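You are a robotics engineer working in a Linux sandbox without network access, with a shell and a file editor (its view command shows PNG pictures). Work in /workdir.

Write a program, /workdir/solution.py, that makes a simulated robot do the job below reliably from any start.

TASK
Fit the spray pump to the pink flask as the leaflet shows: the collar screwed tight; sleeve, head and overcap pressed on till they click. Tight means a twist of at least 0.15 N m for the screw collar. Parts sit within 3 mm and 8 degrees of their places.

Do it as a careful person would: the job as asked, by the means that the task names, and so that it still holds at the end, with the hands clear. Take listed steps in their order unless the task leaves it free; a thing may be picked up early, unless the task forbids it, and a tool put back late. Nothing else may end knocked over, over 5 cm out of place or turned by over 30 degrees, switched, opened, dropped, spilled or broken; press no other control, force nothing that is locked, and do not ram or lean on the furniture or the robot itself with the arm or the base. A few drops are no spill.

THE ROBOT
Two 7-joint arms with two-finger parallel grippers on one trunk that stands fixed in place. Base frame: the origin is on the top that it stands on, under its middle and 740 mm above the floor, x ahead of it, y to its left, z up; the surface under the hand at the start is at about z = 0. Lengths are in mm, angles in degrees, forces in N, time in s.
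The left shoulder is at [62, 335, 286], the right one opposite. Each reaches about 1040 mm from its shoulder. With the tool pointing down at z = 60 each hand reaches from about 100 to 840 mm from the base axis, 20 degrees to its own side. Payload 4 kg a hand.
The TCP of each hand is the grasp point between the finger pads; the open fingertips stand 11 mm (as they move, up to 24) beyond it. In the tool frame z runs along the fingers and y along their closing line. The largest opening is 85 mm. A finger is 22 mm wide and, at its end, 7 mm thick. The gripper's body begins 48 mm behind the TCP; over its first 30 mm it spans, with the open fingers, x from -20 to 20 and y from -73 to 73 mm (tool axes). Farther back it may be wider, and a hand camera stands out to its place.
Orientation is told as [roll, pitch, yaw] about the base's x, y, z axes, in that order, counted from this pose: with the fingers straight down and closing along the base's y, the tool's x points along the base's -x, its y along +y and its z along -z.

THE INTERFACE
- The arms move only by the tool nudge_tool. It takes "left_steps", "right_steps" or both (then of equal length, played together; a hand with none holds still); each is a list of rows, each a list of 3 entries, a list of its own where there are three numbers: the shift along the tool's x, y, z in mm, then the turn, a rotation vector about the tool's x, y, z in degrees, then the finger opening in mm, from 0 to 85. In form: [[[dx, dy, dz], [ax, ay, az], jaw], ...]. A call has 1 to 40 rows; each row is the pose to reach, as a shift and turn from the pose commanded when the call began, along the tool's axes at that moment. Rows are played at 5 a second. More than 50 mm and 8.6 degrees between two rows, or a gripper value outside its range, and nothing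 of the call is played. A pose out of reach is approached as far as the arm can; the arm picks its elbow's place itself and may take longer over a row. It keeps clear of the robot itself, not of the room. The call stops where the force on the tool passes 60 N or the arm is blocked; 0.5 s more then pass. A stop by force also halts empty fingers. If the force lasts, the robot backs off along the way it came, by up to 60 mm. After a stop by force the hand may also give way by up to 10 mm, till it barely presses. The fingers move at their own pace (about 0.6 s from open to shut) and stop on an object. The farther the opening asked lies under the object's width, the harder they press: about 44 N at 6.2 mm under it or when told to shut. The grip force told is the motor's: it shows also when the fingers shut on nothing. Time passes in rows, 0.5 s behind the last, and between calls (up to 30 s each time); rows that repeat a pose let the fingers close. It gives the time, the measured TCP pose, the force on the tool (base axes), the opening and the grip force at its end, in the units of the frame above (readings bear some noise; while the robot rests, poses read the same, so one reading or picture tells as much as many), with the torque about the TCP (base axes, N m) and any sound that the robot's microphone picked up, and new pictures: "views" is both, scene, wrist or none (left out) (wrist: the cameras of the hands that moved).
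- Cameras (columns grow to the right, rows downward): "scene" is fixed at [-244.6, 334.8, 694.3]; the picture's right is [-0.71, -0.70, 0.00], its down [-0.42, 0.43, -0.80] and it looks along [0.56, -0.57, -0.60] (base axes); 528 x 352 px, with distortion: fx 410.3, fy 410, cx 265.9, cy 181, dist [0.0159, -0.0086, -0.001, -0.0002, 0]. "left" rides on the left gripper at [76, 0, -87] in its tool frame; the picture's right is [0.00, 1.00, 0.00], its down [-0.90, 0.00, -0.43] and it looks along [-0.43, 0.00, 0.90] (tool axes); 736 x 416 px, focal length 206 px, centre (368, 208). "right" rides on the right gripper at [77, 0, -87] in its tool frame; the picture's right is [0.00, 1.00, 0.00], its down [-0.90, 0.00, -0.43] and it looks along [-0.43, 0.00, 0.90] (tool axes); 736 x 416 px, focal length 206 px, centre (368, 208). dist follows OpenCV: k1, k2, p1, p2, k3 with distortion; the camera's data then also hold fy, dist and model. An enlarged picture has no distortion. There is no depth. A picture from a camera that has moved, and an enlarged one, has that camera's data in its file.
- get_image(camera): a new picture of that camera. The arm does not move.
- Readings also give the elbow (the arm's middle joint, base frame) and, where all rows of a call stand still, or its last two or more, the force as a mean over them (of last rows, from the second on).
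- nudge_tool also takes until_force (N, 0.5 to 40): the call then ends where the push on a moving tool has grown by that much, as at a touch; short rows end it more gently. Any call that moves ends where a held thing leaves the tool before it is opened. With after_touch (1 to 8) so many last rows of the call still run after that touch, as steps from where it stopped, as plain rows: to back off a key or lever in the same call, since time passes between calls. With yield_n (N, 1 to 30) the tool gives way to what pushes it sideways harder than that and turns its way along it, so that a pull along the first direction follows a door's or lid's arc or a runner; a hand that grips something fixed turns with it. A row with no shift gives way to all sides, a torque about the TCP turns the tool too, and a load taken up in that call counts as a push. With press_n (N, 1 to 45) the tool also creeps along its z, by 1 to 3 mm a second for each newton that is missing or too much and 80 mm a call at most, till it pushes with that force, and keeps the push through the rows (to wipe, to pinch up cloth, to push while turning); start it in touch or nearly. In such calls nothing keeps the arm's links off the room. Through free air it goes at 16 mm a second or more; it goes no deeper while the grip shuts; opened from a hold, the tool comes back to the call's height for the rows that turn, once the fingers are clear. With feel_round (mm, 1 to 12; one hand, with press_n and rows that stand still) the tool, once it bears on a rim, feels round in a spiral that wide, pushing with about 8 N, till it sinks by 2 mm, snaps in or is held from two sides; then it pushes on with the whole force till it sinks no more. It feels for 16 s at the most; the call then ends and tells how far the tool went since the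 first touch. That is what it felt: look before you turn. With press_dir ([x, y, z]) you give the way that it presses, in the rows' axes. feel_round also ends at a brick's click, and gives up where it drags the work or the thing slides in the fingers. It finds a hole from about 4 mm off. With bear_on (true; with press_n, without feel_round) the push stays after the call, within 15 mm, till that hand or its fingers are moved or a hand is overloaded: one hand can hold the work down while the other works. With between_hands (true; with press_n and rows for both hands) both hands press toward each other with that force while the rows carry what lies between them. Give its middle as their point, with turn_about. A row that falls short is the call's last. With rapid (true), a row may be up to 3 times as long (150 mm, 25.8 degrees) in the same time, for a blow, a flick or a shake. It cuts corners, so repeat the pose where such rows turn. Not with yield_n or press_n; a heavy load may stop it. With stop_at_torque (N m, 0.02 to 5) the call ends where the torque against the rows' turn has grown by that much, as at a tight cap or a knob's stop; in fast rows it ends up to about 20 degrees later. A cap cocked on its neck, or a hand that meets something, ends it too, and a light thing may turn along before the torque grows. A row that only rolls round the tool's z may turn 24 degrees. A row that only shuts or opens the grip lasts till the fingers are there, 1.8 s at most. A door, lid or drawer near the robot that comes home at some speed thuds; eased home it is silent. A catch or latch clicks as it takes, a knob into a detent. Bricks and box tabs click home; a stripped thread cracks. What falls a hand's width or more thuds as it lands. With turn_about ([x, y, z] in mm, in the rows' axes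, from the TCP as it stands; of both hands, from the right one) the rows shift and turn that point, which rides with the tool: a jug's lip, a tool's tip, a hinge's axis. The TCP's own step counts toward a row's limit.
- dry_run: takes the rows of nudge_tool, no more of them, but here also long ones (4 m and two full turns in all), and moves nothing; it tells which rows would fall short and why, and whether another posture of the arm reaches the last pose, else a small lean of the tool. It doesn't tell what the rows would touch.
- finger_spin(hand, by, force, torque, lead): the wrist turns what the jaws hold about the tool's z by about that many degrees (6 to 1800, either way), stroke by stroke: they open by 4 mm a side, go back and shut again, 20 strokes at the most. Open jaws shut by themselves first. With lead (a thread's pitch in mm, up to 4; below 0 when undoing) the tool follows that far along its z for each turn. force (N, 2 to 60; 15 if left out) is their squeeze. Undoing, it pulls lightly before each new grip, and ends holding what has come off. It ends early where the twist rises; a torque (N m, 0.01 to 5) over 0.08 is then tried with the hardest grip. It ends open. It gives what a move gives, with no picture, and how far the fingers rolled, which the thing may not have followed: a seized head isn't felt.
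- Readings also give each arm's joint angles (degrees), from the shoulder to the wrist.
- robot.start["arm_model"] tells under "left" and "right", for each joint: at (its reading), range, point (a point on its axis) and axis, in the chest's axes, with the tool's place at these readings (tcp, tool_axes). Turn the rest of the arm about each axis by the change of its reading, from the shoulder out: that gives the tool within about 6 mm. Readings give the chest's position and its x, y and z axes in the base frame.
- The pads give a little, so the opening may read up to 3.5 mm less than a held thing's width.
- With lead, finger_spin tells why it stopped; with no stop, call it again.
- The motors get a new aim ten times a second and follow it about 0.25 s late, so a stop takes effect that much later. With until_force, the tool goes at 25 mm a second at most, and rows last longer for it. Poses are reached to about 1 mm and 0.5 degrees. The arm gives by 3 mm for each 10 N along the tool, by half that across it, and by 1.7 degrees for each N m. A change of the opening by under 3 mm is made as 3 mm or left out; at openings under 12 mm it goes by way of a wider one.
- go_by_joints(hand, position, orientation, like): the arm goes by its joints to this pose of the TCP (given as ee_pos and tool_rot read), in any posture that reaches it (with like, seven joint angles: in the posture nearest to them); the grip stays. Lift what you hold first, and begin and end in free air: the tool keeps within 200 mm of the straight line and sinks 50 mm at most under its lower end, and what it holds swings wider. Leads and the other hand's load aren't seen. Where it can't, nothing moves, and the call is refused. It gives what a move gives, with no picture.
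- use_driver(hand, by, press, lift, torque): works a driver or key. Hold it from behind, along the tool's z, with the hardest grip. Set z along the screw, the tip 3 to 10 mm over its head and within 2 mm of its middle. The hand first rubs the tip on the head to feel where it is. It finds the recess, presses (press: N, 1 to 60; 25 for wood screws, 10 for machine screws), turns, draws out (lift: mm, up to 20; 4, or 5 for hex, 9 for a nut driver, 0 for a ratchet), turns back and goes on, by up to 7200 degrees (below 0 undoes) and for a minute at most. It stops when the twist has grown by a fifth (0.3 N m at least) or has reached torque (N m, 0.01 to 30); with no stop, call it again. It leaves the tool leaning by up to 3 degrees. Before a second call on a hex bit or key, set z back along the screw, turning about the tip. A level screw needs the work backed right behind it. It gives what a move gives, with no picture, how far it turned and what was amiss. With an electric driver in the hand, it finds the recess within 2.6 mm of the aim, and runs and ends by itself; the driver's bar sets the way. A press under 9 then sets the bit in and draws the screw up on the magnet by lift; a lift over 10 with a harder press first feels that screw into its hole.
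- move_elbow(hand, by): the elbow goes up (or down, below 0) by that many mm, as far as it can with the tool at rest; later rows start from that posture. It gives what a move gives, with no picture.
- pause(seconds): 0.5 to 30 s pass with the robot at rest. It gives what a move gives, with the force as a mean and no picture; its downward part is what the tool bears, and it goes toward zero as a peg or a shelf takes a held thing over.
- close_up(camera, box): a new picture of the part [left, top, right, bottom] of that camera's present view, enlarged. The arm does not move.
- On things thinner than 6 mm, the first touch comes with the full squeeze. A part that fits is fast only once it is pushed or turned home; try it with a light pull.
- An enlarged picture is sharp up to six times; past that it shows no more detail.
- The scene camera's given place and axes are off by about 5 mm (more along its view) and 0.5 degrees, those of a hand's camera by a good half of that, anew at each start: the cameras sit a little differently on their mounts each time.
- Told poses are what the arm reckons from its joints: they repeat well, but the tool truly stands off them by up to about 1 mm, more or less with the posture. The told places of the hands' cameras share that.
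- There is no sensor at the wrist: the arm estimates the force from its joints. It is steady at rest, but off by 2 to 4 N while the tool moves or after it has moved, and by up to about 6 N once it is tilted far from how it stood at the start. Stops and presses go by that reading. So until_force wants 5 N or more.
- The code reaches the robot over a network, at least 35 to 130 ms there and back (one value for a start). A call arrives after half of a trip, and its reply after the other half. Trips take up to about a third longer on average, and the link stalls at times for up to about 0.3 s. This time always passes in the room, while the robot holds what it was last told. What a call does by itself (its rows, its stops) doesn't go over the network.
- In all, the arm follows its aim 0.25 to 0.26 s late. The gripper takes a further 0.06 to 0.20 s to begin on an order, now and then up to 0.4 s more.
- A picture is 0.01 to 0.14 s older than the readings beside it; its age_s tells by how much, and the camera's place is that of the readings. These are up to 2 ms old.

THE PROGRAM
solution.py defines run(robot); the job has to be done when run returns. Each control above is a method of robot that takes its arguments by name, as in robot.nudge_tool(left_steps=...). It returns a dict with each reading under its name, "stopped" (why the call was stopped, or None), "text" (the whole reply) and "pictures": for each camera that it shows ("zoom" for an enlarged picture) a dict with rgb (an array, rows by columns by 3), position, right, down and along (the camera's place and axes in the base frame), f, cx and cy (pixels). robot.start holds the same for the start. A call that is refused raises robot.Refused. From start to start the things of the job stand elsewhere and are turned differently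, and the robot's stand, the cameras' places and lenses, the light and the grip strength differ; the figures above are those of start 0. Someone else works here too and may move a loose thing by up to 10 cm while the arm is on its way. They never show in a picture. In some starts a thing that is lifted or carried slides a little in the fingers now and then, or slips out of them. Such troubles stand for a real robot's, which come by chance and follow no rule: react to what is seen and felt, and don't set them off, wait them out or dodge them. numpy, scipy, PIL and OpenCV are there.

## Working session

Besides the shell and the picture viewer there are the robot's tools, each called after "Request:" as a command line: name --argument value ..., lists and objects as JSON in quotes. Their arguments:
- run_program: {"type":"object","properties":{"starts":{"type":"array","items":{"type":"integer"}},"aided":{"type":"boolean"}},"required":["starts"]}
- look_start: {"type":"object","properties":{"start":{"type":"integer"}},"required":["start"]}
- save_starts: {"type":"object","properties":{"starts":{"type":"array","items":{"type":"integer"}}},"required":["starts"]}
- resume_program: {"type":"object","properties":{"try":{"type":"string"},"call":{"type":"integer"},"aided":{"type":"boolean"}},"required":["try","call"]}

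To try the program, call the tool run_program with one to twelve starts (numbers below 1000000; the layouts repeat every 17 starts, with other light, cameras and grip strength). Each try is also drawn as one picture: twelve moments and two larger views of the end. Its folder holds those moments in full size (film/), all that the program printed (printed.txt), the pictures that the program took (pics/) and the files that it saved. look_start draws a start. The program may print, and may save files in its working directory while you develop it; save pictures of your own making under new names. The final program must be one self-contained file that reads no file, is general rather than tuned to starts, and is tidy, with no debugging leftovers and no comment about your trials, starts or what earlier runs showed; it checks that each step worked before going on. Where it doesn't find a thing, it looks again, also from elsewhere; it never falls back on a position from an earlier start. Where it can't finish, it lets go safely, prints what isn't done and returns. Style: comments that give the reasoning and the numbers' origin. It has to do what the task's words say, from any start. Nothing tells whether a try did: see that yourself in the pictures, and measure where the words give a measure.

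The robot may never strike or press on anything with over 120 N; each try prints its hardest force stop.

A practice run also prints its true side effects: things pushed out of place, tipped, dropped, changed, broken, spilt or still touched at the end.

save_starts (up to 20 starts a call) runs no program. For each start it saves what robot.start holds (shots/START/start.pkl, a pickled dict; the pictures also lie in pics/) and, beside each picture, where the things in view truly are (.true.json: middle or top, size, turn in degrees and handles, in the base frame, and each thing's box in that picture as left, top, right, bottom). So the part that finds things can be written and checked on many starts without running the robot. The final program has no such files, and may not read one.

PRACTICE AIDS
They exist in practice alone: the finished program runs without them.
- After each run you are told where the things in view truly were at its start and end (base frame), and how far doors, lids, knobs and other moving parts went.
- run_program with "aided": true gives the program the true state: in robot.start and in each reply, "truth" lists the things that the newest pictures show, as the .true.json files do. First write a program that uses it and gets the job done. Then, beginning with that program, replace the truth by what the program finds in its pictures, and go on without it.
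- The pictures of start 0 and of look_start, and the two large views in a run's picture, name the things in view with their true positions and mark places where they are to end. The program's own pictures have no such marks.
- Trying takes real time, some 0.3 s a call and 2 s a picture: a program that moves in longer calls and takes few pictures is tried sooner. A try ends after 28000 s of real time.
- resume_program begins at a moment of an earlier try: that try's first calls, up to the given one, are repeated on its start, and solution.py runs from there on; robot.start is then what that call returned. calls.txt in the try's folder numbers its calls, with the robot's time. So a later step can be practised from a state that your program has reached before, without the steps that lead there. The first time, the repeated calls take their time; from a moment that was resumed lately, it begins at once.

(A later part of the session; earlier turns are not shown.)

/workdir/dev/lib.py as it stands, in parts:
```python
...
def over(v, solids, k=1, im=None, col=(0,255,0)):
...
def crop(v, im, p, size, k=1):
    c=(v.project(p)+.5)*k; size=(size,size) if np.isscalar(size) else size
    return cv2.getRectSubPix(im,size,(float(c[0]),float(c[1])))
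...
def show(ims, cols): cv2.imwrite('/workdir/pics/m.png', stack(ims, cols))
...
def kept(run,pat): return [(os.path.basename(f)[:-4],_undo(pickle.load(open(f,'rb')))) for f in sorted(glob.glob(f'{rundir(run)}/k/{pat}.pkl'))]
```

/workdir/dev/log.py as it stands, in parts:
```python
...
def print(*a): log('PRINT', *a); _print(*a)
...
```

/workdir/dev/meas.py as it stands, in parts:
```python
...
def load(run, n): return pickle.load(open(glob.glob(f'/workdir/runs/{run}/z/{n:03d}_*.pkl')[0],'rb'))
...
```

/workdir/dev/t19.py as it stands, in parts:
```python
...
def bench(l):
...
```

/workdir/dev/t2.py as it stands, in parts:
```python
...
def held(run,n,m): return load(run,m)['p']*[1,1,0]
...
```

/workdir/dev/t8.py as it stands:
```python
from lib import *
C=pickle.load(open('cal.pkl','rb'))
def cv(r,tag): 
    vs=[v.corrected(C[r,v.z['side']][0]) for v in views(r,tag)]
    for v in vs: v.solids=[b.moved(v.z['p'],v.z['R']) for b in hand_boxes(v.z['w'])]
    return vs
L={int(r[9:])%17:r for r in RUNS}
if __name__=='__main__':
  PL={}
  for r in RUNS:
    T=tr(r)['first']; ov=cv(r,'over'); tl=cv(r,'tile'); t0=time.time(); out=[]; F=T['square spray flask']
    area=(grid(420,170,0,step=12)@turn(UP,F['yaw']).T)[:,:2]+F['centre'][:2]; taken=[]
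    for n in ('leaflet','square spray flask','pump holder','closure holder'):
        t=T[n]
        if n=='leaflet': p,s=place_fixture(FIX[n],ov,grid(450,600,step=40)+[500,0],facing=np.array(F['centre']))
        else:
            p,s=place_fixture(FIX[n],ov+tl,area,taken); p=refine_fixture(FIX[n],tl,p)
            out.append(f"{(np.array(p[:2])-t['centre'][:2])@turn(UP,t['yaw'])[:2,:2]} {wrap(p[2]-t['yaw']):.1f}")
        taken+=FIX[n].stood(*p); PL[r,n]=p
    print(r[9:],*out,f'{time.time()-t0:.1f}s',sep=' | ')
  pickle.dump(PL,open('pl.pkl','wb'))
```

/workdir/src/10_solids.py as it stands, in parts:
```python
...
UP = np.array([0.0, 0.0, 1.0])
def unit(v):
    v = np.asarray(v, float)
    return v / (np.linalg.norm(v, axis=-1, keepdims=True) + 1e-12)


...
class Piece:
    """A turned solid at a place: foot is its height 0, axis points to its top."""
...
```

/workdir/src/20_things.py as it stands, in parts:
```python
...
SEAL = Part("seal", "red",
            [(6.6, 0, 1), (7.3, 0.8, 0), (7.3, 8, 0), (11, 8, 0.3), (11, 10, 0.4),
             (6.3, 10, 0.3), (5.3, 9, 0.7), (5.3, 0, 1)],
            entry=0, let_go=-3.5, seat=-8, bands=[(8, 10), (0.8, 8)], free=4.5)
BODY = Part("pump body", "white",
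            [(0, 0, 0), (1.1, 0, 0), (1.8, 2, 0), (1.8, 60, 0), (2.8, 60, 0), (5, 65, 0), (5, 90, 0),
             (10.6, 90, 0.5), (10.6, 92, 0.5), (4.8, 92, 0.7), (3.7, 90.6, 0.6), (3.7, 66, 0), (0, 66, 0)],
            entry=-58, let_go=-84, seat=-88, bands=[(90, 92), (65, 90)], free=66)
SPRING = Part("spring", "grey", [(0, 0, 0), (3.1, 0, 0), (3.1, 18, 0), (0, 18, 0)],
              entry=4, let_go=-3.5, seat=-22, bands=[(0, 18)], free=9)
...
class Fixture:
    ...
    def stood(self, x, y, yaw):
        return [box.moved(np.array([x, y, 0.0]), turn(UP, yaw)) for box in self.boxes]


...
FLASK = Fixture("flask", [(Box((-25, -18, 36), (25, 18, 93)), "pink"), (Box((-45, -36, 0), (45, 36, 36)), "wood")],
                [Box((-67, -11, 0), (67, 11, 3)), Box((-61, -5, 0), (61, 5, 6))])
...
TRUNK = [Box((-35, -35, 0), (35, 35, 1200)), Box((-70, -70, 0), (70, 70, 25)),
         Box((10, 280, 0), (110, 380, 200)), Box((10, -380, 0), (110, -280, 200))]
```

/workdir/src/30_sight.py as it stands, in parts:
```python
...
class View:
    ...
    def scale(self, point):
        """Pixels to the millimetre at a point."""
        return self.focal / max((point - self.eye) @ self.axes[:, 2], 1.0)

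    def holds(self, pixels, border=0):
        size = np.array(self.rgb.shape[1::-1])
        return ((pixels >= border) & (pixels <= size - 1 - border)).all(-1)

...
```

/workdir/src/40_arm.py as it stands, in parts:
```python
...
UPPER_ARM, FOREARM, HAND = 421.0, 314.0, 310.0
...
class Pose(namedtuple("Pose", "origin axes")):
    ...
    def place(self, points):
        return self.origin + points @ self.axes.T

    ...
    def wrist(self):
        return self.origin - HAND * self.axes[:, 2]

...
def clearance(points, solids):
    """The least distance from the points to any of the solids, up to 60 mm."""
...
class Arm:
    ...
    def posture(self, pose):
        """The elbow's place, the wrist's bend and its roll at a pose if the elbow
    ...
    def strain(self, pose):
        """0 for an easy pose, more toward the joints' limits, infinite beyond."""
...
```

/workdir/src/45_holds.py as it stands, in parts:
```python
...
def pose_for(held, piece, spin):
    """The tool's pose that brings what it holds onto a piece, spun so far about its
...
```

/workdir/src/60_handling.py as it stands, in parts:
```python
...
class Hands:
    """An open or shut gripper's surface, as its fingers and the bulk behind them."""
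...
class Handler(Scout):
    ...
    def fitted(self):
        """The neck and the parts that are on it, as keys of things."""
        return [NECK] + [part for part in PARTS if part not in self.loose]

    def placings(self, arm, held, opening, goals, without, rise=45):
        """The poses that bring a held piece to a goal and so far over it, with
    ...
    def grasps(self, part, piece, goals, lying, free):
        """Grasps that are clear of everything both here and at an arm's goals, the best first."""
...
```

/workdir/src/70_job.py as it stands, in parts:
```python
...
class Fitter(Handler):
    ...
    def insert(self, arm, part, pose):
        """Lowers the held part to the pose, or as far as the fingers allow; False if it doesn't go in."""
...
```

```bash
cd /workdir; W=200 dev/L 019_start3 335 1085 "colour|rehome|fit_in|slip|dry_run|sharpen" | grep -v -E '^ [0-9]+ \[[0-9]+\] \[' | head -48
```

```text
 354 [245] take spring G(right held<[-5.61 0 22.6 ] ax[-0.97 0 -0.26]> spin0 open11) -> None w6.4 ([384.5 279.4 63.4] t8.5 y38) T[374, 272, 41] tilt90 z[37, 44] 
 358 [247] carry right [36] 45 -> ([194.55 113.92 26.26] t15.1 y140) 
 364 [250] ! nudge_tool stopped in row 3 (right hand): the force on the tool changed by as much as was asked; the commanded pose now lies on the row's line, as far along as the tool got
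 367 [252] set_down right spring [36] -> None T[202, 108, 3] tilt90 z[-1, 7] 
 380 [260] recognise -> [A(22 0.50 <[209.72 100.1 2.55] ax[-0.75 0.66 0 ]>) A(21 0.49 <[196.18 112 2.53] ax[0.75 -0.66 -0 ]>)] T[202, 108, 3] tilt90 z[-1, 7] 
 386 [263] recognise -> [A(40 0.54 <[209.46 99.96 2.43] ax[-0.74 0.67 0 ]>) A(40 0.54 <[196.09 112.01 2.44] ax[0.74 -0.67 -0 ]>)] T[202, 108, 3] tilt90 z[-1, 7] 
 386 [263] examine spring [200.6 109.4 3.32] -> <[209.46 99.96 3.1 ] ax[-0.74 0.67 0 ]> T[202, 108, 3] tilt90 z[-1, 7] cpu5
 386 [263] pick NONE spring False 9
 418 [278] take spring G(right held<[9 0 22.16] ax[-1 0 -0.]> spin0 open16) -> None w6.4 ([204.2 107.8 62.2] t0.0 y138) T[203, 109, 40] tilt90 z[37, 44] 
 421 [280] carry right [36] 45 -> ([200.88 108.77 25.2 ] t0.0 y80) 
 431 [285] set_down right spring [36] -> None T[199, 111, 3] tilt90 z[-1, 8] 
 443 [293] recognise -> [A(24 0.53 <[200.82 117.76 2.81] ax[-0.16 -0.99 0 ]>) A(23 0.52 <[197.99 99.78 3.01] ax[0.16 0.99 -0 ]>)] T[199, 111, 3] tilt90 z[-1, 8] 
 443 [293] examine spring [200.66 109 3.3 ] -> <[200.82 117.76 3.1 ] ax[-0.16 -0.99 0 ]> T[199, 111, 3] tilt90 z[-1, 8] 
 443 [293] pick NONE spring False 9
 473 [309] take spring G(right held<[9 0 22.16] ax[-1 0 -0.]> spin0 open16) -> None w6.1 ([199.9 109.5 62.8] t0.1 y80) T[200, 111, 40] tilt90 z[36, 45] 
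 475 [311] carry right [36] 45 -> ([201.06 108.67 25.6 ] t0.1 y80) 
 480 [314] ! nudge_tool stopped in row 3 (right hand): the force on the tool changed by as much as was asked; the commanded pose now lies on the row's line, as far along as the tool got
 484 [316] set_down right spring [36] -> None T[201, 110, 3] tilt90 z[-1, 8] 
 496 [324] recognise -> [A(21 0.50 <[202.83 118.58 0.98] ax[-0.18 -0.98 0 ]>) A(21 0.50 <[199.69 100.85 0.99] ax[0.18 0.98 -0 ]>)] T[201, 110, 3] tilt90 z[-1, 8] 
 501 [327] recognise -> [A(33 0.52 <[201.63 99.06 4.69] ax[0.05 0.99 -0.12]>) A(32 0.52 <[202.54 116.86 2.48] ax[-0.05 -0.99 0.13]>)] T[201, 110, 3] tilt90 z[-1, 8] 
 501 [327] examine spring [201.16 108.82 3.4 ] -> <[201.63 99.06 5.31] ax[0.05 0.99 -0.12]> T[201, 110, 3] tilt90 z[-1, 8] cpu5
 532 [344] ! nudge_tool stopped in row 3 (right hand): the held thing left the tool; the commanded pose is now the measured one
 532 [344] take spring G(right held<[19.03 0 25.58] ax[-0.97 0 -0.26]> spin0 open16) RAISED Trouble('the right hand did not get where it should') T[203, 110, 3] tilt90 z[-1, 7]
 532 [344] PRINT Trying again, as the right hand did not get where it should.
 540 [348] withdraw spring -> None T[203, 110, 3] tilt90 z[-1, 7] 
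 549 [354] recognise -> [A(23 0.52 <[204.13 117.55 2.19] ax[-0.1 -0.99 -0 ]>) A(23 0.52 <[202.26 99.65 2.16] ax[0.1 0.99 0 ]>)] T[203, 110, 3] tilt90 z[-1, 7] 
 549 [354] examine spring [201.1 96 10 ] -> <[204.13 117.55 3.1 ] ax[-0.1 -0.99 -0 ]> T[203, 110, 3] tilt90 z[-1, 7] 
 549 [354] pick NONE spring False 9
 578 [367] take spring G(right held<[9 0 22.16] ax[-1 0 -0.]> spin0 open16) -> None w6.1 ([204.6 109.4 61.8] t0.2 y83) T[204, 110, 40] tilt90 z[36, 44] 
 579 [369] carry right [36] 45 -> ([201.07 108.01 25.6 ] t0.1 y80) 
 585 [372] ! nudge_tool stopped in row 3 (right hand): the force on the tool changed by as much as was asked; the commanded pose now lies on the row's line, as far along as the tool got
 588 [374] set_down right spring [36] -> None T[201, 109, 3] tilt90 z[-1, 7] 
 600 [382] recognise -> [A(27 0.55 <[202.39 115.16 2.96] ax[-0.16 -0.99 0 ]>) A(26 0.55 <[199.38 97.44 2.91] ax[0.17 0.99 -0 ]>)] T[201, 109, 3] tilt90 z[-1, 7] 
 600 [382] examine spring [200.48 108.9 3.2 ] -> <[202.39 115.16 3.1 ] ax[-0.16 -0.99 0 ]> T[201, 109, 3] tilt90 z[-1, 7] 
 600 [382] pick NONE spring False 9
 630 [398] take spring G(right held<[9 0 22.16] ax[-1 0 -0.]> spin0 open16) -> None w6.1 ([200.9 106.6 62.1] t0.2 y80) T[201, 108, 40] tilt90 z[36, 44] 
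 632 [400] carry right [36] 45 -> ([200.06 109.46 25.3 ] t0.3 y80) 
 641 [405] set_down right spring [36] -> None T[200, 110, 3] tilt90 z[-1, 7] 
 653 [413] recognise -> [A(26 0.55 <[202.34 117.35 3.07] ax[-0.18 -0.98 0 ]>) A(26 0.55 <[199.08 99.64 3.06] ax[0.18 0.98 -0 ]>)] T[200, 110, 3] tilt90 z[-1, 7] 
 653 [413] examine spring [201.04 108.82 2.91] -> <[202.34 117.35 3.1 ] ax[-0.18 -0.98 0 ]> T[200, 110, 3] tilt90 z[-1, 7] 
 653 [413] pick NONE spring False 9
 684 [429] take spring G(right held<[9 0 22.16] ax[-1 0 -0.]> spin0 open16) -> None w6.1 ([201.1 108.6 62 ] t0.4 y78) T[201, 110, 40] tilt89 z[36, 44] 
 686 [431] carry right [36] 45 -> ([200.5 107.99 25.1 ] t0.0 y80) 
 691 [434] ! nudge_tool stopped in row 4 (right hand): the force on the tool changed by as much as was asked; the commanded pose now lies on the row's line, as far along as the tool got
 695 [436] set_down right spring [36] -> None T[200, 109, 3] tilt90 z[-1, 7] 
 706 [444] recognise -> [A(26 0.55 <[202.24 115.92 3.32] ax[-0.16 -0.99 0 ]>) A(26 0.55 <[199.32 98.17 3.32] ax[0.16 0.99 -0 ]>)] T[200, 109, 3] tilt90 z[-1, 7] 
 706 [444] examine spring [200.39 108.61 3.5 ] -> <[202.24 115.92 3.1 ] ax[-0.16 -0.99 0 ]> T[200, 109, 3] tilt90 z[-1, 7] 
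 706 [444] pick NONE spring False 9
```

```bash
cd /workdir; W=230 dev/L 019_start11 880 1100 "colour|rehome|fit_in|slip|dry_run" | head -24; grep survey runs/019_start11/log.txt | head -2 | cut -c1-200
```

```text
 896 [528] insert right sleeve ([292.08 58.13 124.54] t45.0 y-45) -> True at[292.2 58.4 123.8] F[-1.6 -0.6 2.5] T[300, 50, 107] tilt1 z[96, 119] 
 907 [536] inspect sleeve -> <[300.33 49.5 96.22] ax[0 0 1.]> T[300, 50, 107] tilt0 z[96, 118] 
 910 [539] sharpen right sleeve <[300.33 49.5 96.22] ax[0 0 1.]> -> <[300.34 49.77 96.22] ax[0 0 1.]> T[300, 50, 107] tilt0 z[96, 118] 
 922 [548] reach_down sleeve <[300.33 49.5 96.22] ax[0 0 1.]> 18.50 24.54 -> right T[300, 50, 107] tilt0 z[96, 118] 
 923 [549] [300.5 49.8 142.7] F[1.4 0.7 0.6]
 924 [550] [300.6 50.1 142.5] F[1.3 0.4 4.8]
 925 [551] [300.3 50.4 142.4] F[2 -0.8 11.2]
 926 [552] [300.4 50.4 142.3] F[0.6 -1.1 15.1]
 927 [553] [300.2 50.7 142.2] F[0.6 -2.3 18.9]
 928 [554] [300.3 50.7 142.1] F[-0.3 -2.3 25.2]
 929 [555] [300.3 50.9 141.9] F[-0.5 -3 28.9]
 930 [556] ! nudge_tool heard: snap
 930 [556] [300.3 50.5 140.9] F[-1.3 -2.8 31.8]
 931 [557] [300.5 50.1 141.1] F[1 2 12.7]
 933 [558] press sleeve <[300.33 49.5 96.22] ax[0 0 1.]> -> None T[300, 50, 106] tilt0 z[95, 117] 
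 940 [564] inspect sleeve -> <[300.08 49.98 94.44] ax[-0 0 1.]> T[300, 50, 106] tilt0 z[95, 117] 
 940 [564] install sleeve -> None T[300, 50, 106] tilt0 z[95, 117] cpu19
 946 [570] recognise -> [A(65 0.72 <[319.69 -9.2 6.52] ax[1 -0.01 0 ]>) A(54 0.64 <[333.02 -9.27 6.57] ax[-1 0 -0.]>)] T[327, -9, 6] tilt90 z[-2, 14] yaw-90.0 cpu3
 946 [570] examine head [326.94 -10.22 7 ] -> <[319.69 -9.2 6.5 ] ax[1 -0.01 0 ]> T[327, -9, 6] tilt90 z[-2, 14] yaw-90.0 cpu4
 946 [570] pick NONE head False 2
 946 [570] pick NONE head False 1
 978 [577] sharpen left head <[319.69 -9.2 6.5 ] ax[1 -0.01 0 ]> -> <[319.68 -8.18 6.5 ] ax[1 -0 0.]> T[327, -9, 6] tilt90 z[-2, 14] yaw-90.0 
 988 [583] ! nudge_tool stopped in row 8 (left hand): the force on the tool changed by as much as was asked; the commanded pose now lies on the row's line, as far along as the tool got
 988 [583] take head G(left held<[-3 7 22.94] ax[0 -1 0.]> spin0 open24) RAISED Trouble('the fingers met something beside the head') T[327, -9, 6] tilt90 z[-2, 14] yaw-90.0
  127 [83] survey [4] -> None flask[300.54  50.64 270.06] walls[296.62  50.02 270.91] leaflet[554.81  31.93 261.78] pump holder[194.51 270.11 249.42] closure holder[ 250.45 -195.36   65.36]
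  813 [479] survey -> None flask[300.28  49.99 270.02] walls[296.62  50.02 270.91] leaflet[554.81  31.93 261.78] pump holder[194.72 269.38 249.15] closure holder[ 250.77 -195.02  245.49]
```

```bash
cd /workdir; W=230 dev/L 019_start3 386 400 "colour|rehome|fit_in|slip|sharpen" | head; W=200 dev/L 019_start3 900 1085 "colour|rehome|fit_in|dry_run|sharpen|recogn" | grep -v -E '^ [0-9]+ \[[0-9]+\] \[' | tail -12; sed -n 262,268p runs/019_start3/calls.txt
```

```text
 386 [263] recognise -> [A(40 0.54 <[209.46 99.96 2.43] ax[-0.74 0.67 0 ]>) A(40 0.54 <[196.09 112.01 2.44] ax[0.74 -0.67 -0 ]>)] T[202, 108, 3] tilt90 z[-1, 7] 
 386 [263] examine spring [200.6 109.4 3.32] -> <[209.46 99.96 3.1 ] ax[-0.74 0.67 0 ]> T[202, 108, 3] tilt90 z[-1, 7] cpu5
 386 [263] pick NONE spring False 9
 976 [597] set_down right spring [36] -> None T[201, 111, 3] tilt90 z[-1, 8] 
 976 [597] PRINT Trying again, as there is no way to take the spring.
 984 [601] withdraw spring -> None T[201, 111, 3] tilt90 z[-1, 8] 
 991 [607] examine spring [200.94 109.45 3.4 ] -> <[202.69 119.04 3.07] ax[-0.15 -0.98 0.13]> T[201, 111, 3] tilt90 z[-1, 8] 
 1021 [624] take spring G(right held<[19.23 0 24.83] ax[-0.97 0 -0.26]> spin0 open16) -> None w6.4 ([200.4 94.9 61.4] t7.4 y81) T[203, 110, 39] tilt90 z[35, 44] 
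 1028 [626] carry right [24] 19.50 -> ([355.59 30.85 129.87] t74.9 y-76) 
 1040 [635] align right spring -> ([355.94 28.84 128.93] t82.2 y-76) now([355.6 31.7 148.9] t75.1 y-76) held<[21.99 -0.09 24.93] ax[-0.99 0 -0.14]> T[351, 51, 131] tilt173 z[122, 141] 
 1053 [645] align right spring -> ([355.97 28.51 128.82] t82.4 y-75) now([356 28.1 149.1] t81.8 y-76) held<[21.84 -0.09 25.3 ] ax[-0.99 0 -0.13]> T[351, 49, 134] tilt179 z[125, 143] 
 1065 [654] slip right -> 0.00 
 1067 [655] insert right spring ([355.97 28.51 128.82] t82.4 y-75) -> True at[355.5 28.8 128.3] F[-1.2 3 3.5] T[350, 50, 113] tilt179 z[104, 122] 
 1076 [660] bore [39.25 40.7 61.54 140.47 160.84] 248.96978759765625 0.5241779497098646
 1076 [660] install spring -> None T[350, 50, 95] tilt180 z[86, 104] cpu94
262 385.6 s nudge_tool
263 385.6 s close_up
264 392.9 s dry_run
265 397.4 s nudge_tool
266 398.8 s nudge_tool
267 398.9 s dry_run
268 404.1 s nudge_tool
```

```bash
cd /workdir/dev; cat > t33.py <<'EOF'
from t19 import *
b,P=bench(3)
for p in (SEAL,BODY): b.loose.remove(p); b.things[p]=[Piece(p.shape,b.rim+p.seat*UP)]
for a in b.arms: a.pose=a.home; a.elbow=a.posture(a.home)[0]
p=SPRING; pc=Piece(p.shape,[209.46,99.96,3.1],[-.74,.67,0]); b.things[p]=[pc]
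g=[(Piece(p.shape,b.rim+p.let_go*UP),s) for s in range(0,360,15)]
for lean in (-90,75,90,105):
    ways=holds(p,lean,False,p.free); print(lean,len(ways),[(round(w.cost,1),w.held.foot) for w in ways[:6]])
    if ways:
      for arm in b.arms: print('  ',arm.side,[(round(c,1),q.origin) for c,q in list(b.placings(arm,ways[0].held,ways[0].span+10,g,[p]+b.fitted()))[:2]])
print(list(b.grasps(p,pc,{a:g for a in b.arms},False,p.free))[:3])
EOF
python3 t33.py
```

```text
-90 155 [(np.float64(2.0), array([20.  ,  0.  , 17.26])), (np.float64(2.0), array([20.  ,  0.  , 18.04])), (np.float64(2.0), array([20.  ,  0.  , 16.48])), (np.float64(2.0), array([20. ,  0. , 15.7])), (np.float64(2.0), array([20.  ,  0.  , 18.81])), (np.float64(2.1), array([20.  ,  0.  , 19.59]))]
   left []
   right []
75 94 [(np.float64(2.1), array([-19.84,   0.  ,  22.57])), (np.float64(2.1), array([-20.04,   0.  ,  21.82])), (np.float64(2.1), array([-19.64,   0.  ,  23.33])), (np.float64(2.1), array([-20.24,   0.  ,  21.07])), (np.float64(2.1), array([-19.44,   0.  ,  24.08])), (np.float64(2.1), array([-20.38,   0.  ,  23.52]))]
   left [(np.float64(4.3), array([341.66,  35.56, 129.5 ])), (np.float64(4.4), array([338.21,  38.21, 129.5 ]))]
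   right []
90 155 [(np.float64(2.0), array([-20.  ,   0.  ,  17.26])), (np.float64(2.0), array([-20.  ,   0.  ,  16.48])), (np.float64(2.0), array([-20.  ,   0.  ,  18.04])), (np.float64(2.0), array([-20. ,   0. ,  15.7])), (np.float64(2.0), array([-20.  ,   0.  ,  18.81])), (np.float64(2.1), array([-20.  ,   0.  ,  14.93]))]
   left []
   right []
105 16 [(np.float64(3.3), array([-23.02,   0.  ,  -0.18])), (np.float64(3.4), array([-22.82,   0.  ,  -0.93])), (np.float64(3.4), array([-22.62,   0.  ,  -1.69])), (np.float64(3.4), array([-23.83,   0.  ,   2.82])), (np.float64(3.4), array([-22.42,   0.  ,  -2.44])), (np.float64(3.4), array([-23.62,   0.  ,   2.07]))]
   left []
   right []
[]
```

```bash
cd /workdir/dev; cat >> t33.py <<'EOF'
w=holds(p,90,False,p.free)[0]; H=Hands(16)
for arm in b.arms:
  for s in range(0,360,10):
    pose=pose_for(w.held,g[0][0],s); span=pose.wrist-arm.shoulder; L=np.linalg.norm(span)
    if not 200<L<735: continue
    sp=span/L; al=(UPPER_ARM**2-FOREARM**2+L*L)/(2*L); el=arm.shoulder+al*sp+np.sqrt(UPPER_ARM**2-al**2)*unit(UP-sp*sp[2]); x,y,z=unit(pose.wrist-el)@pose.axes
    bend=np.degrees(np.arccos(z))
    if bend<125: print(arm.side,s,pose.wrist.round(),f'L{L:.0f} bend{bend:.0f} roll{np.degrees(np.arctan2(-y,x)):.0f} strain{arm.strain(pose):.1f}',{getattr(k,'name','neck'):round(clearance(pose.place(H.bulk),v)) for k,v in list(b.things.items())+[(None,TRUNK)] if clearance(pose.place(H.bulk),v)<12})
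print(b.robot.start['arm_model']['left'] if 0 else [j['range'] for j in b.robot.start['arm_model']['left']['joints']])
EOF
python3 t33.py | tail -n +14
```

```text
left 110 [658. 162. 124.] L641 bend122 roll153 straininf {'leaflet': -49}
left 120 [633. 214. 124.] L607 bend115 roll156 straininf {'leaflet': -47}
left 130 [601. 260. 124.] L569 bend108 roll160 strain3.9 {'leaflet': -38}
left 140 [560. 301. 124.] L527 bend101 roll165 straininf {'leaflet': -4}
left 150 [514. 333. 124.] L482 bend95 roll171 straininf {'leaflet': 0}
left 160 [462. 358. 124.] L434 bend91 roll178 straininf {}
left 170 [407. 372. 124.] L385 bend88 roll-172 straininf {'pump holder': -5}
left 180 [350. 377. 124.] L335 bend87 roll-161 straininf {'pump holder': -5}
left 190 [293. 372. 124.] L287 bend90 roll-147 strain2.3 {'pump holder': -5}
left 200 [238. 358. 124.] L242 bend99 roll-131 straininf {}
left 210 [186. 333. 124.] L205 bend116 roll-114 straininf {}
left 250 [ 42. 162. 124.] L234 bend101 roll128 straininf {}
left 260 [ 28. 107. 124.] L277 bend91 roll144 strain2.1 {}
left 270 [ 23.  50. 124.] L325 bend87 roll158 strain3.1 {'neck': -17}
left 280 [ 28.  -7. 124.] L375 bend87 roll170 straininf {'neck': -16}
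left 290 [ 42. -62. 124.] L424 bend90 roll180 straininf {'neck': -14}
left 300 [  67. -114.  124.] L472 bend94 roll-172 straininf {}
left 310 [  99. -160.  124.] L518 bend100 roll-166 straininf {}
left 320 [ 140. -201.  124.] L560 bend106 roll-161 straininf {}
left 330 [ 186. -233.  124.] L600 bend113 roll-157 straininf {}
left 340 [ 238. -258.  124.] L635 bend121 roll-154 straininf {}
right 0 [ 350. -277.  124.] L336 bend93 roll161 straininf {}
right 10 [ 407. -272.  124.] L387 bend90 roll172 straininf {}
right 20 [ 462. -258.  124.] L439 bend90 roll-177 straininf {'leaflet': 8}
right 30 [ 514. -233.  124.] L491 bend94 roll-168 straininf {'leaflet': -2}
right 40 [ 560. -201.  124.] L541 bend99 roll-160 straininf {'leaflet': -17}
right 50 [ 601. -160.  124.] L589 bend106 roll-153 strain3.2 {'leaflet': -48}
right 60 [ 633. -114.  124.] L634 bend114 roll-147 straininf {'leaflet': -52}
right 70 [658. -62. 124.] L675 bend123 roll-141 straininf {'leaflet': -51}
right 220 [140. 301. 124.] L656 bend118 roll144 straininf {'neck': -24}
right 230 [ 99. 260. 124.] L613 bend110 roll150 strain3.4 {'neck': -22}
right 240 [ 67. 214. 124.] L567 bend103 roll157 strain3.1 {'neck': 2}
right 250 [ 42. 162. 124.] L518 bend96 roll164 straininf {}
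right 260 [ 28. 107. 124.] L467 bend92 roll172 straininf {}
right 270 [ 23.  50. 124.] L415 bend90 roll-178 straininf {'neck': -17}
right 280 [ 28.  -7. 124.] L363 bend91 roll-167 straininf {'neck': -16}
right 290 [ 42. -62. 124.] L313 bend97 roll-156 strain2.9 {'neck': -14}
right 300 [  67. -114.  124.] L270 bend109 roll-146 strain3.0 {}
right 340 [ 238. -258.  124.] L251 bend119 roll143 straininf {}
right 350 [ 293. -272.  124.] L289 bend103 roll150 strain2.6 {}Traceback (most recent call last):
  File "/workdir/dev/t33.py", line 20, in <module>
    print(b.robot.start['arm_model']['left'] if 0 else [j['range'] for j in b.robot.start['arm_model']['left']['joints']])
                                                                            ~~~~~~~~~~~~~~~~~~~~~~~~~~~~~~~~~~^^^^^^^^^^
KeyError: 'joints'
```

```bash
cd /workdir/dev; sed -i 's/w=holds(p,90,/w=holds(p,-90,/; $d' t33.py; sed -i 's/if bend<125: print/if arm.strain(pose)<99: print(round(H.room(pose,[TABLE]+b.solids([p]+b.fitted())),1),round(clearance(arm.outline(pose,H.bulk),[TABLE]+b.solids([p]+b.fitted()))),end=" "); print/' t33.py; python3 t33.py | tail -n +14; python3 -c "
import pickle; s=pickle.load(open('/workdir/shots/3/start.pkl','rb')); m=s['arm_model']['left']; print(type(m), m.keys() if hasattr(m,'keys') else ''); print([ (v['range']) for k,v in m.items() if isinstance(v,dict) and 'range' in v] or m)"
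```

```text
-9.5 -5 left 0 [350. 377. 124.] L335 bend87 roll19 strain0.1 {'pump holder': -5}
-9.5 -5 left 10 [293. 372. 124.] L287 bend90 roll33 strain0.1 {'pump holder': -5}
15.2 -24 left 80 [ 28. 107. 124.] L277 bend91 roll-36 strain0.1 {}
-21.3 -26 left 90 [ 23.  50. 124.] L325 bend87 roll-22 strain0.1 {'neck': -17}
-19.6 -18 left 100 [ 28.  -7. 124.] L375 bend87 roll-10 strain0.0 {'neck': -16}
-17.6 -18 left 110 [ 42. -62. 124.] L424 bend90 roll-0 strain0.0 {'overcap': -2, 'neck': -14}
-11.3 -14 left 120 [  67. -114.  124.] L472 bend94 roll8 strain0.0 {'overcap': -7}
-15.0 -11 left 130 [  99. -160.  124.] L518 bend100 roll14 strain0.0 {'overcap': -11}
-9.8 -6 left 140 [ 140. -201.  124.] L560 bend106 roll19 strain0.6 {'overcap': -6}
-42.3 -38 left 310 [601. 260. 124.] L569 bend108 roll-20 strain0.7 {'leaflet': -38}
-7.7 -4 left 320 [560. 301. 124.] L527 bend101 roll-15 strain0.1 {'leaflet': -4}
-3.5 0 left 330 [514. 333. 124.] L482 bend95 roll-9 strain0.0 {'leaflet': 0}
11.7 19 left 340 [462. 358. 124.] L434 bend91 roll-2 strain0.0 {}
-9.5 -5 left 350 [407. 372. 124.] L385 bend88 roll8 strain0.0 {'pump holder': -5}
-25.5 -22 right 50 [ 99. 260. 124.] L613 bend110 roll-30 strain1.0 {'neck': -22}
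-1.7 -1 right 60 [ 67. 214. 124.] L567 bend103 roll-23 strain0.2 {'neck': 2}
14.3 -10 right 70 [ 42. 162. 124.] L518 bend96 roll-16 strain0.1 {}
15.2 -17 right 80 [ 28. 107. 124.] L467 bend92 roll-8 strain0.0 {}
-21.3 -17 right 90 [ 23.  50. 124.] L415 bend90 roll2 strain0.0 {'neck': -17}
-19.6 -18 right 100 [ 28.  -7. 124.] L363 bend91 roll13 strain0.0 {'neck': -16}
-17.6 -32 right 110 [ 42. -62. 124.] L313 bend97 roll24 strain0.1 {'overcap': -2, 'neck': -14}
-11.3 -10 right 120 [  67. -114.  124.] L270 bend109 roll34 strain0.9 {'overcap': -7}
1.5 6 right 170 [ 293. -272.  124.] L289 bend103 roll-30 strain0.3 {'closure holder': 6}
1.5 6 right 180 [ 350. -277.  124.] L336 bend93 roll-19 strain0.1 {'closure holder': 6}
1.5 6 right 190 [ 407. -272.  124.] L387 bend90 roll-8 strain0.0 {'closure holder': 6}
4.3 8 right 200 [ 462. -258.  124.] L439 bend90 roll3 strain0.0 {'leaflet': 8, 'closure holder': 11}
-6.2 -2 right 210 [ 514. -233.  124.] L491 bend94 roll12 strain0.0 {'leaflet': -2}
-21.3 -17 right 220 [ 560. -201.  124.] L541 bend99 roll20 strain0.1 {'leaflet': -17, 'head': 9}
-52.4 -48 right 230 [ 601. -160.  124.] L589 bend106 roll27 strain0.6 {'leaflet': -48, 'head': 8}
<class 'dict'> dict_keys(['at', 'range', 'point', 'axis', 'slides', 'tcp', 'tool_axes'])
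{'at': [-13.11, 9.26, -36.05, 91.75, 5.53, 80.76, 156.53], 'range': [[-175.0, 175.0], [-126.0, 126.0], [-175.0, 175.0], [2.0, 145.0], [-175.0, 175.0], [-117.0, 117.0], [-175.0, 175.0]], 'point': [[60.0, 330.0, -128.3], [58.8, 335.2, 0.0], [90.3, 349.1, 207.7], [120.8, 350.9, 415.9], [307.1, 263.2, 383.1], [403.0, 221.4, 366.2], [403.0, 221.2, 198.7]], 'axis': [[0.0, 0.0, -1.0], [-0.2269, 0.9739, 0.0], [0.1567, 0.0365, 0.987], [0.3823, 0.9192, -0.0947], [0.9055, -0.3931, -0.1601], [0.3983, 0.9173, 0.0003], [0.0005, 0.0002, -1.0]], 'slides': [False, False, False, False, False, False, False], 'tcp': [403.0, 221.3, 56.7], 'tool_axes': [[-1.0, -0.0001, -0.0005], [-0.0001, 1.0, 0.0002], [0.0005, 0.0002, -1.0]]}
```

```bash
cd /workdir; grep -E "^ *(98[0-9]|10[0-9][0-9]) \[[0-9]+\]       " runs/019_start11/log.txt | head -5; grep "take head" runs/019_start11/log.txt | cut -c1-110; python3 - <<'EOF'
import sys; sys.path.insert(0,'dev')
from lib import *
n,k=kept('019_start11','0570_seen*')[0]; part,vs,piece=k
bx=FLASK.stood(300.28,49.99,270.02)
ims=[]
for v in vs:
    kk=560/(v.scale(piece.centre)*80); ims.append(crop(v,over(v,bx[1:]+[piece],kk),piece.centre+[-12,0,0],(560,420),kk))
show(ims,2)
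EOF
```

```text
 1041 [605]       [326.6 -11.1  32.8] F[0.  0.8 7.5]
  988 [583] take head G(left held<[-3.    7.   22.94] ax[ 0. -1.  0.]> spin0 open24) RAISED Trouble('the finge
 1041 [605] take head G(left held<[-3.    7.   22.94] ax[ 0. -1.  0.]> spin0 open24) RAISED Trouble('the finge
 1096 [627] take head G(left held<[-3.    7.   22.94] ax[ 0. -1.  0.]> spin0 open24) RAISED Trouble('the finge
 1151 [648] take head G(left held<[-3.    7.   22.94] ax[ 0. -1.  0.]> spin0 open24) RAISED Trouble('the finge
 1213 [671] take head G(left held<[-3.    7.   22.94] ax[ 0. -1.  0.]> spin0 open24) RAISED Trouble('the finge
 1267 [693] take head G(left held<[-3.    7.   22.94] ax[ 0. -1.  0.]> spin0 open24) RAISED Trouble('the finge
 1323 [716] take head G(left held<[-3.    7.   22.94] ax[ 0. -1.  0.]> spin0 open24) RAISED Trouble('the finge
```

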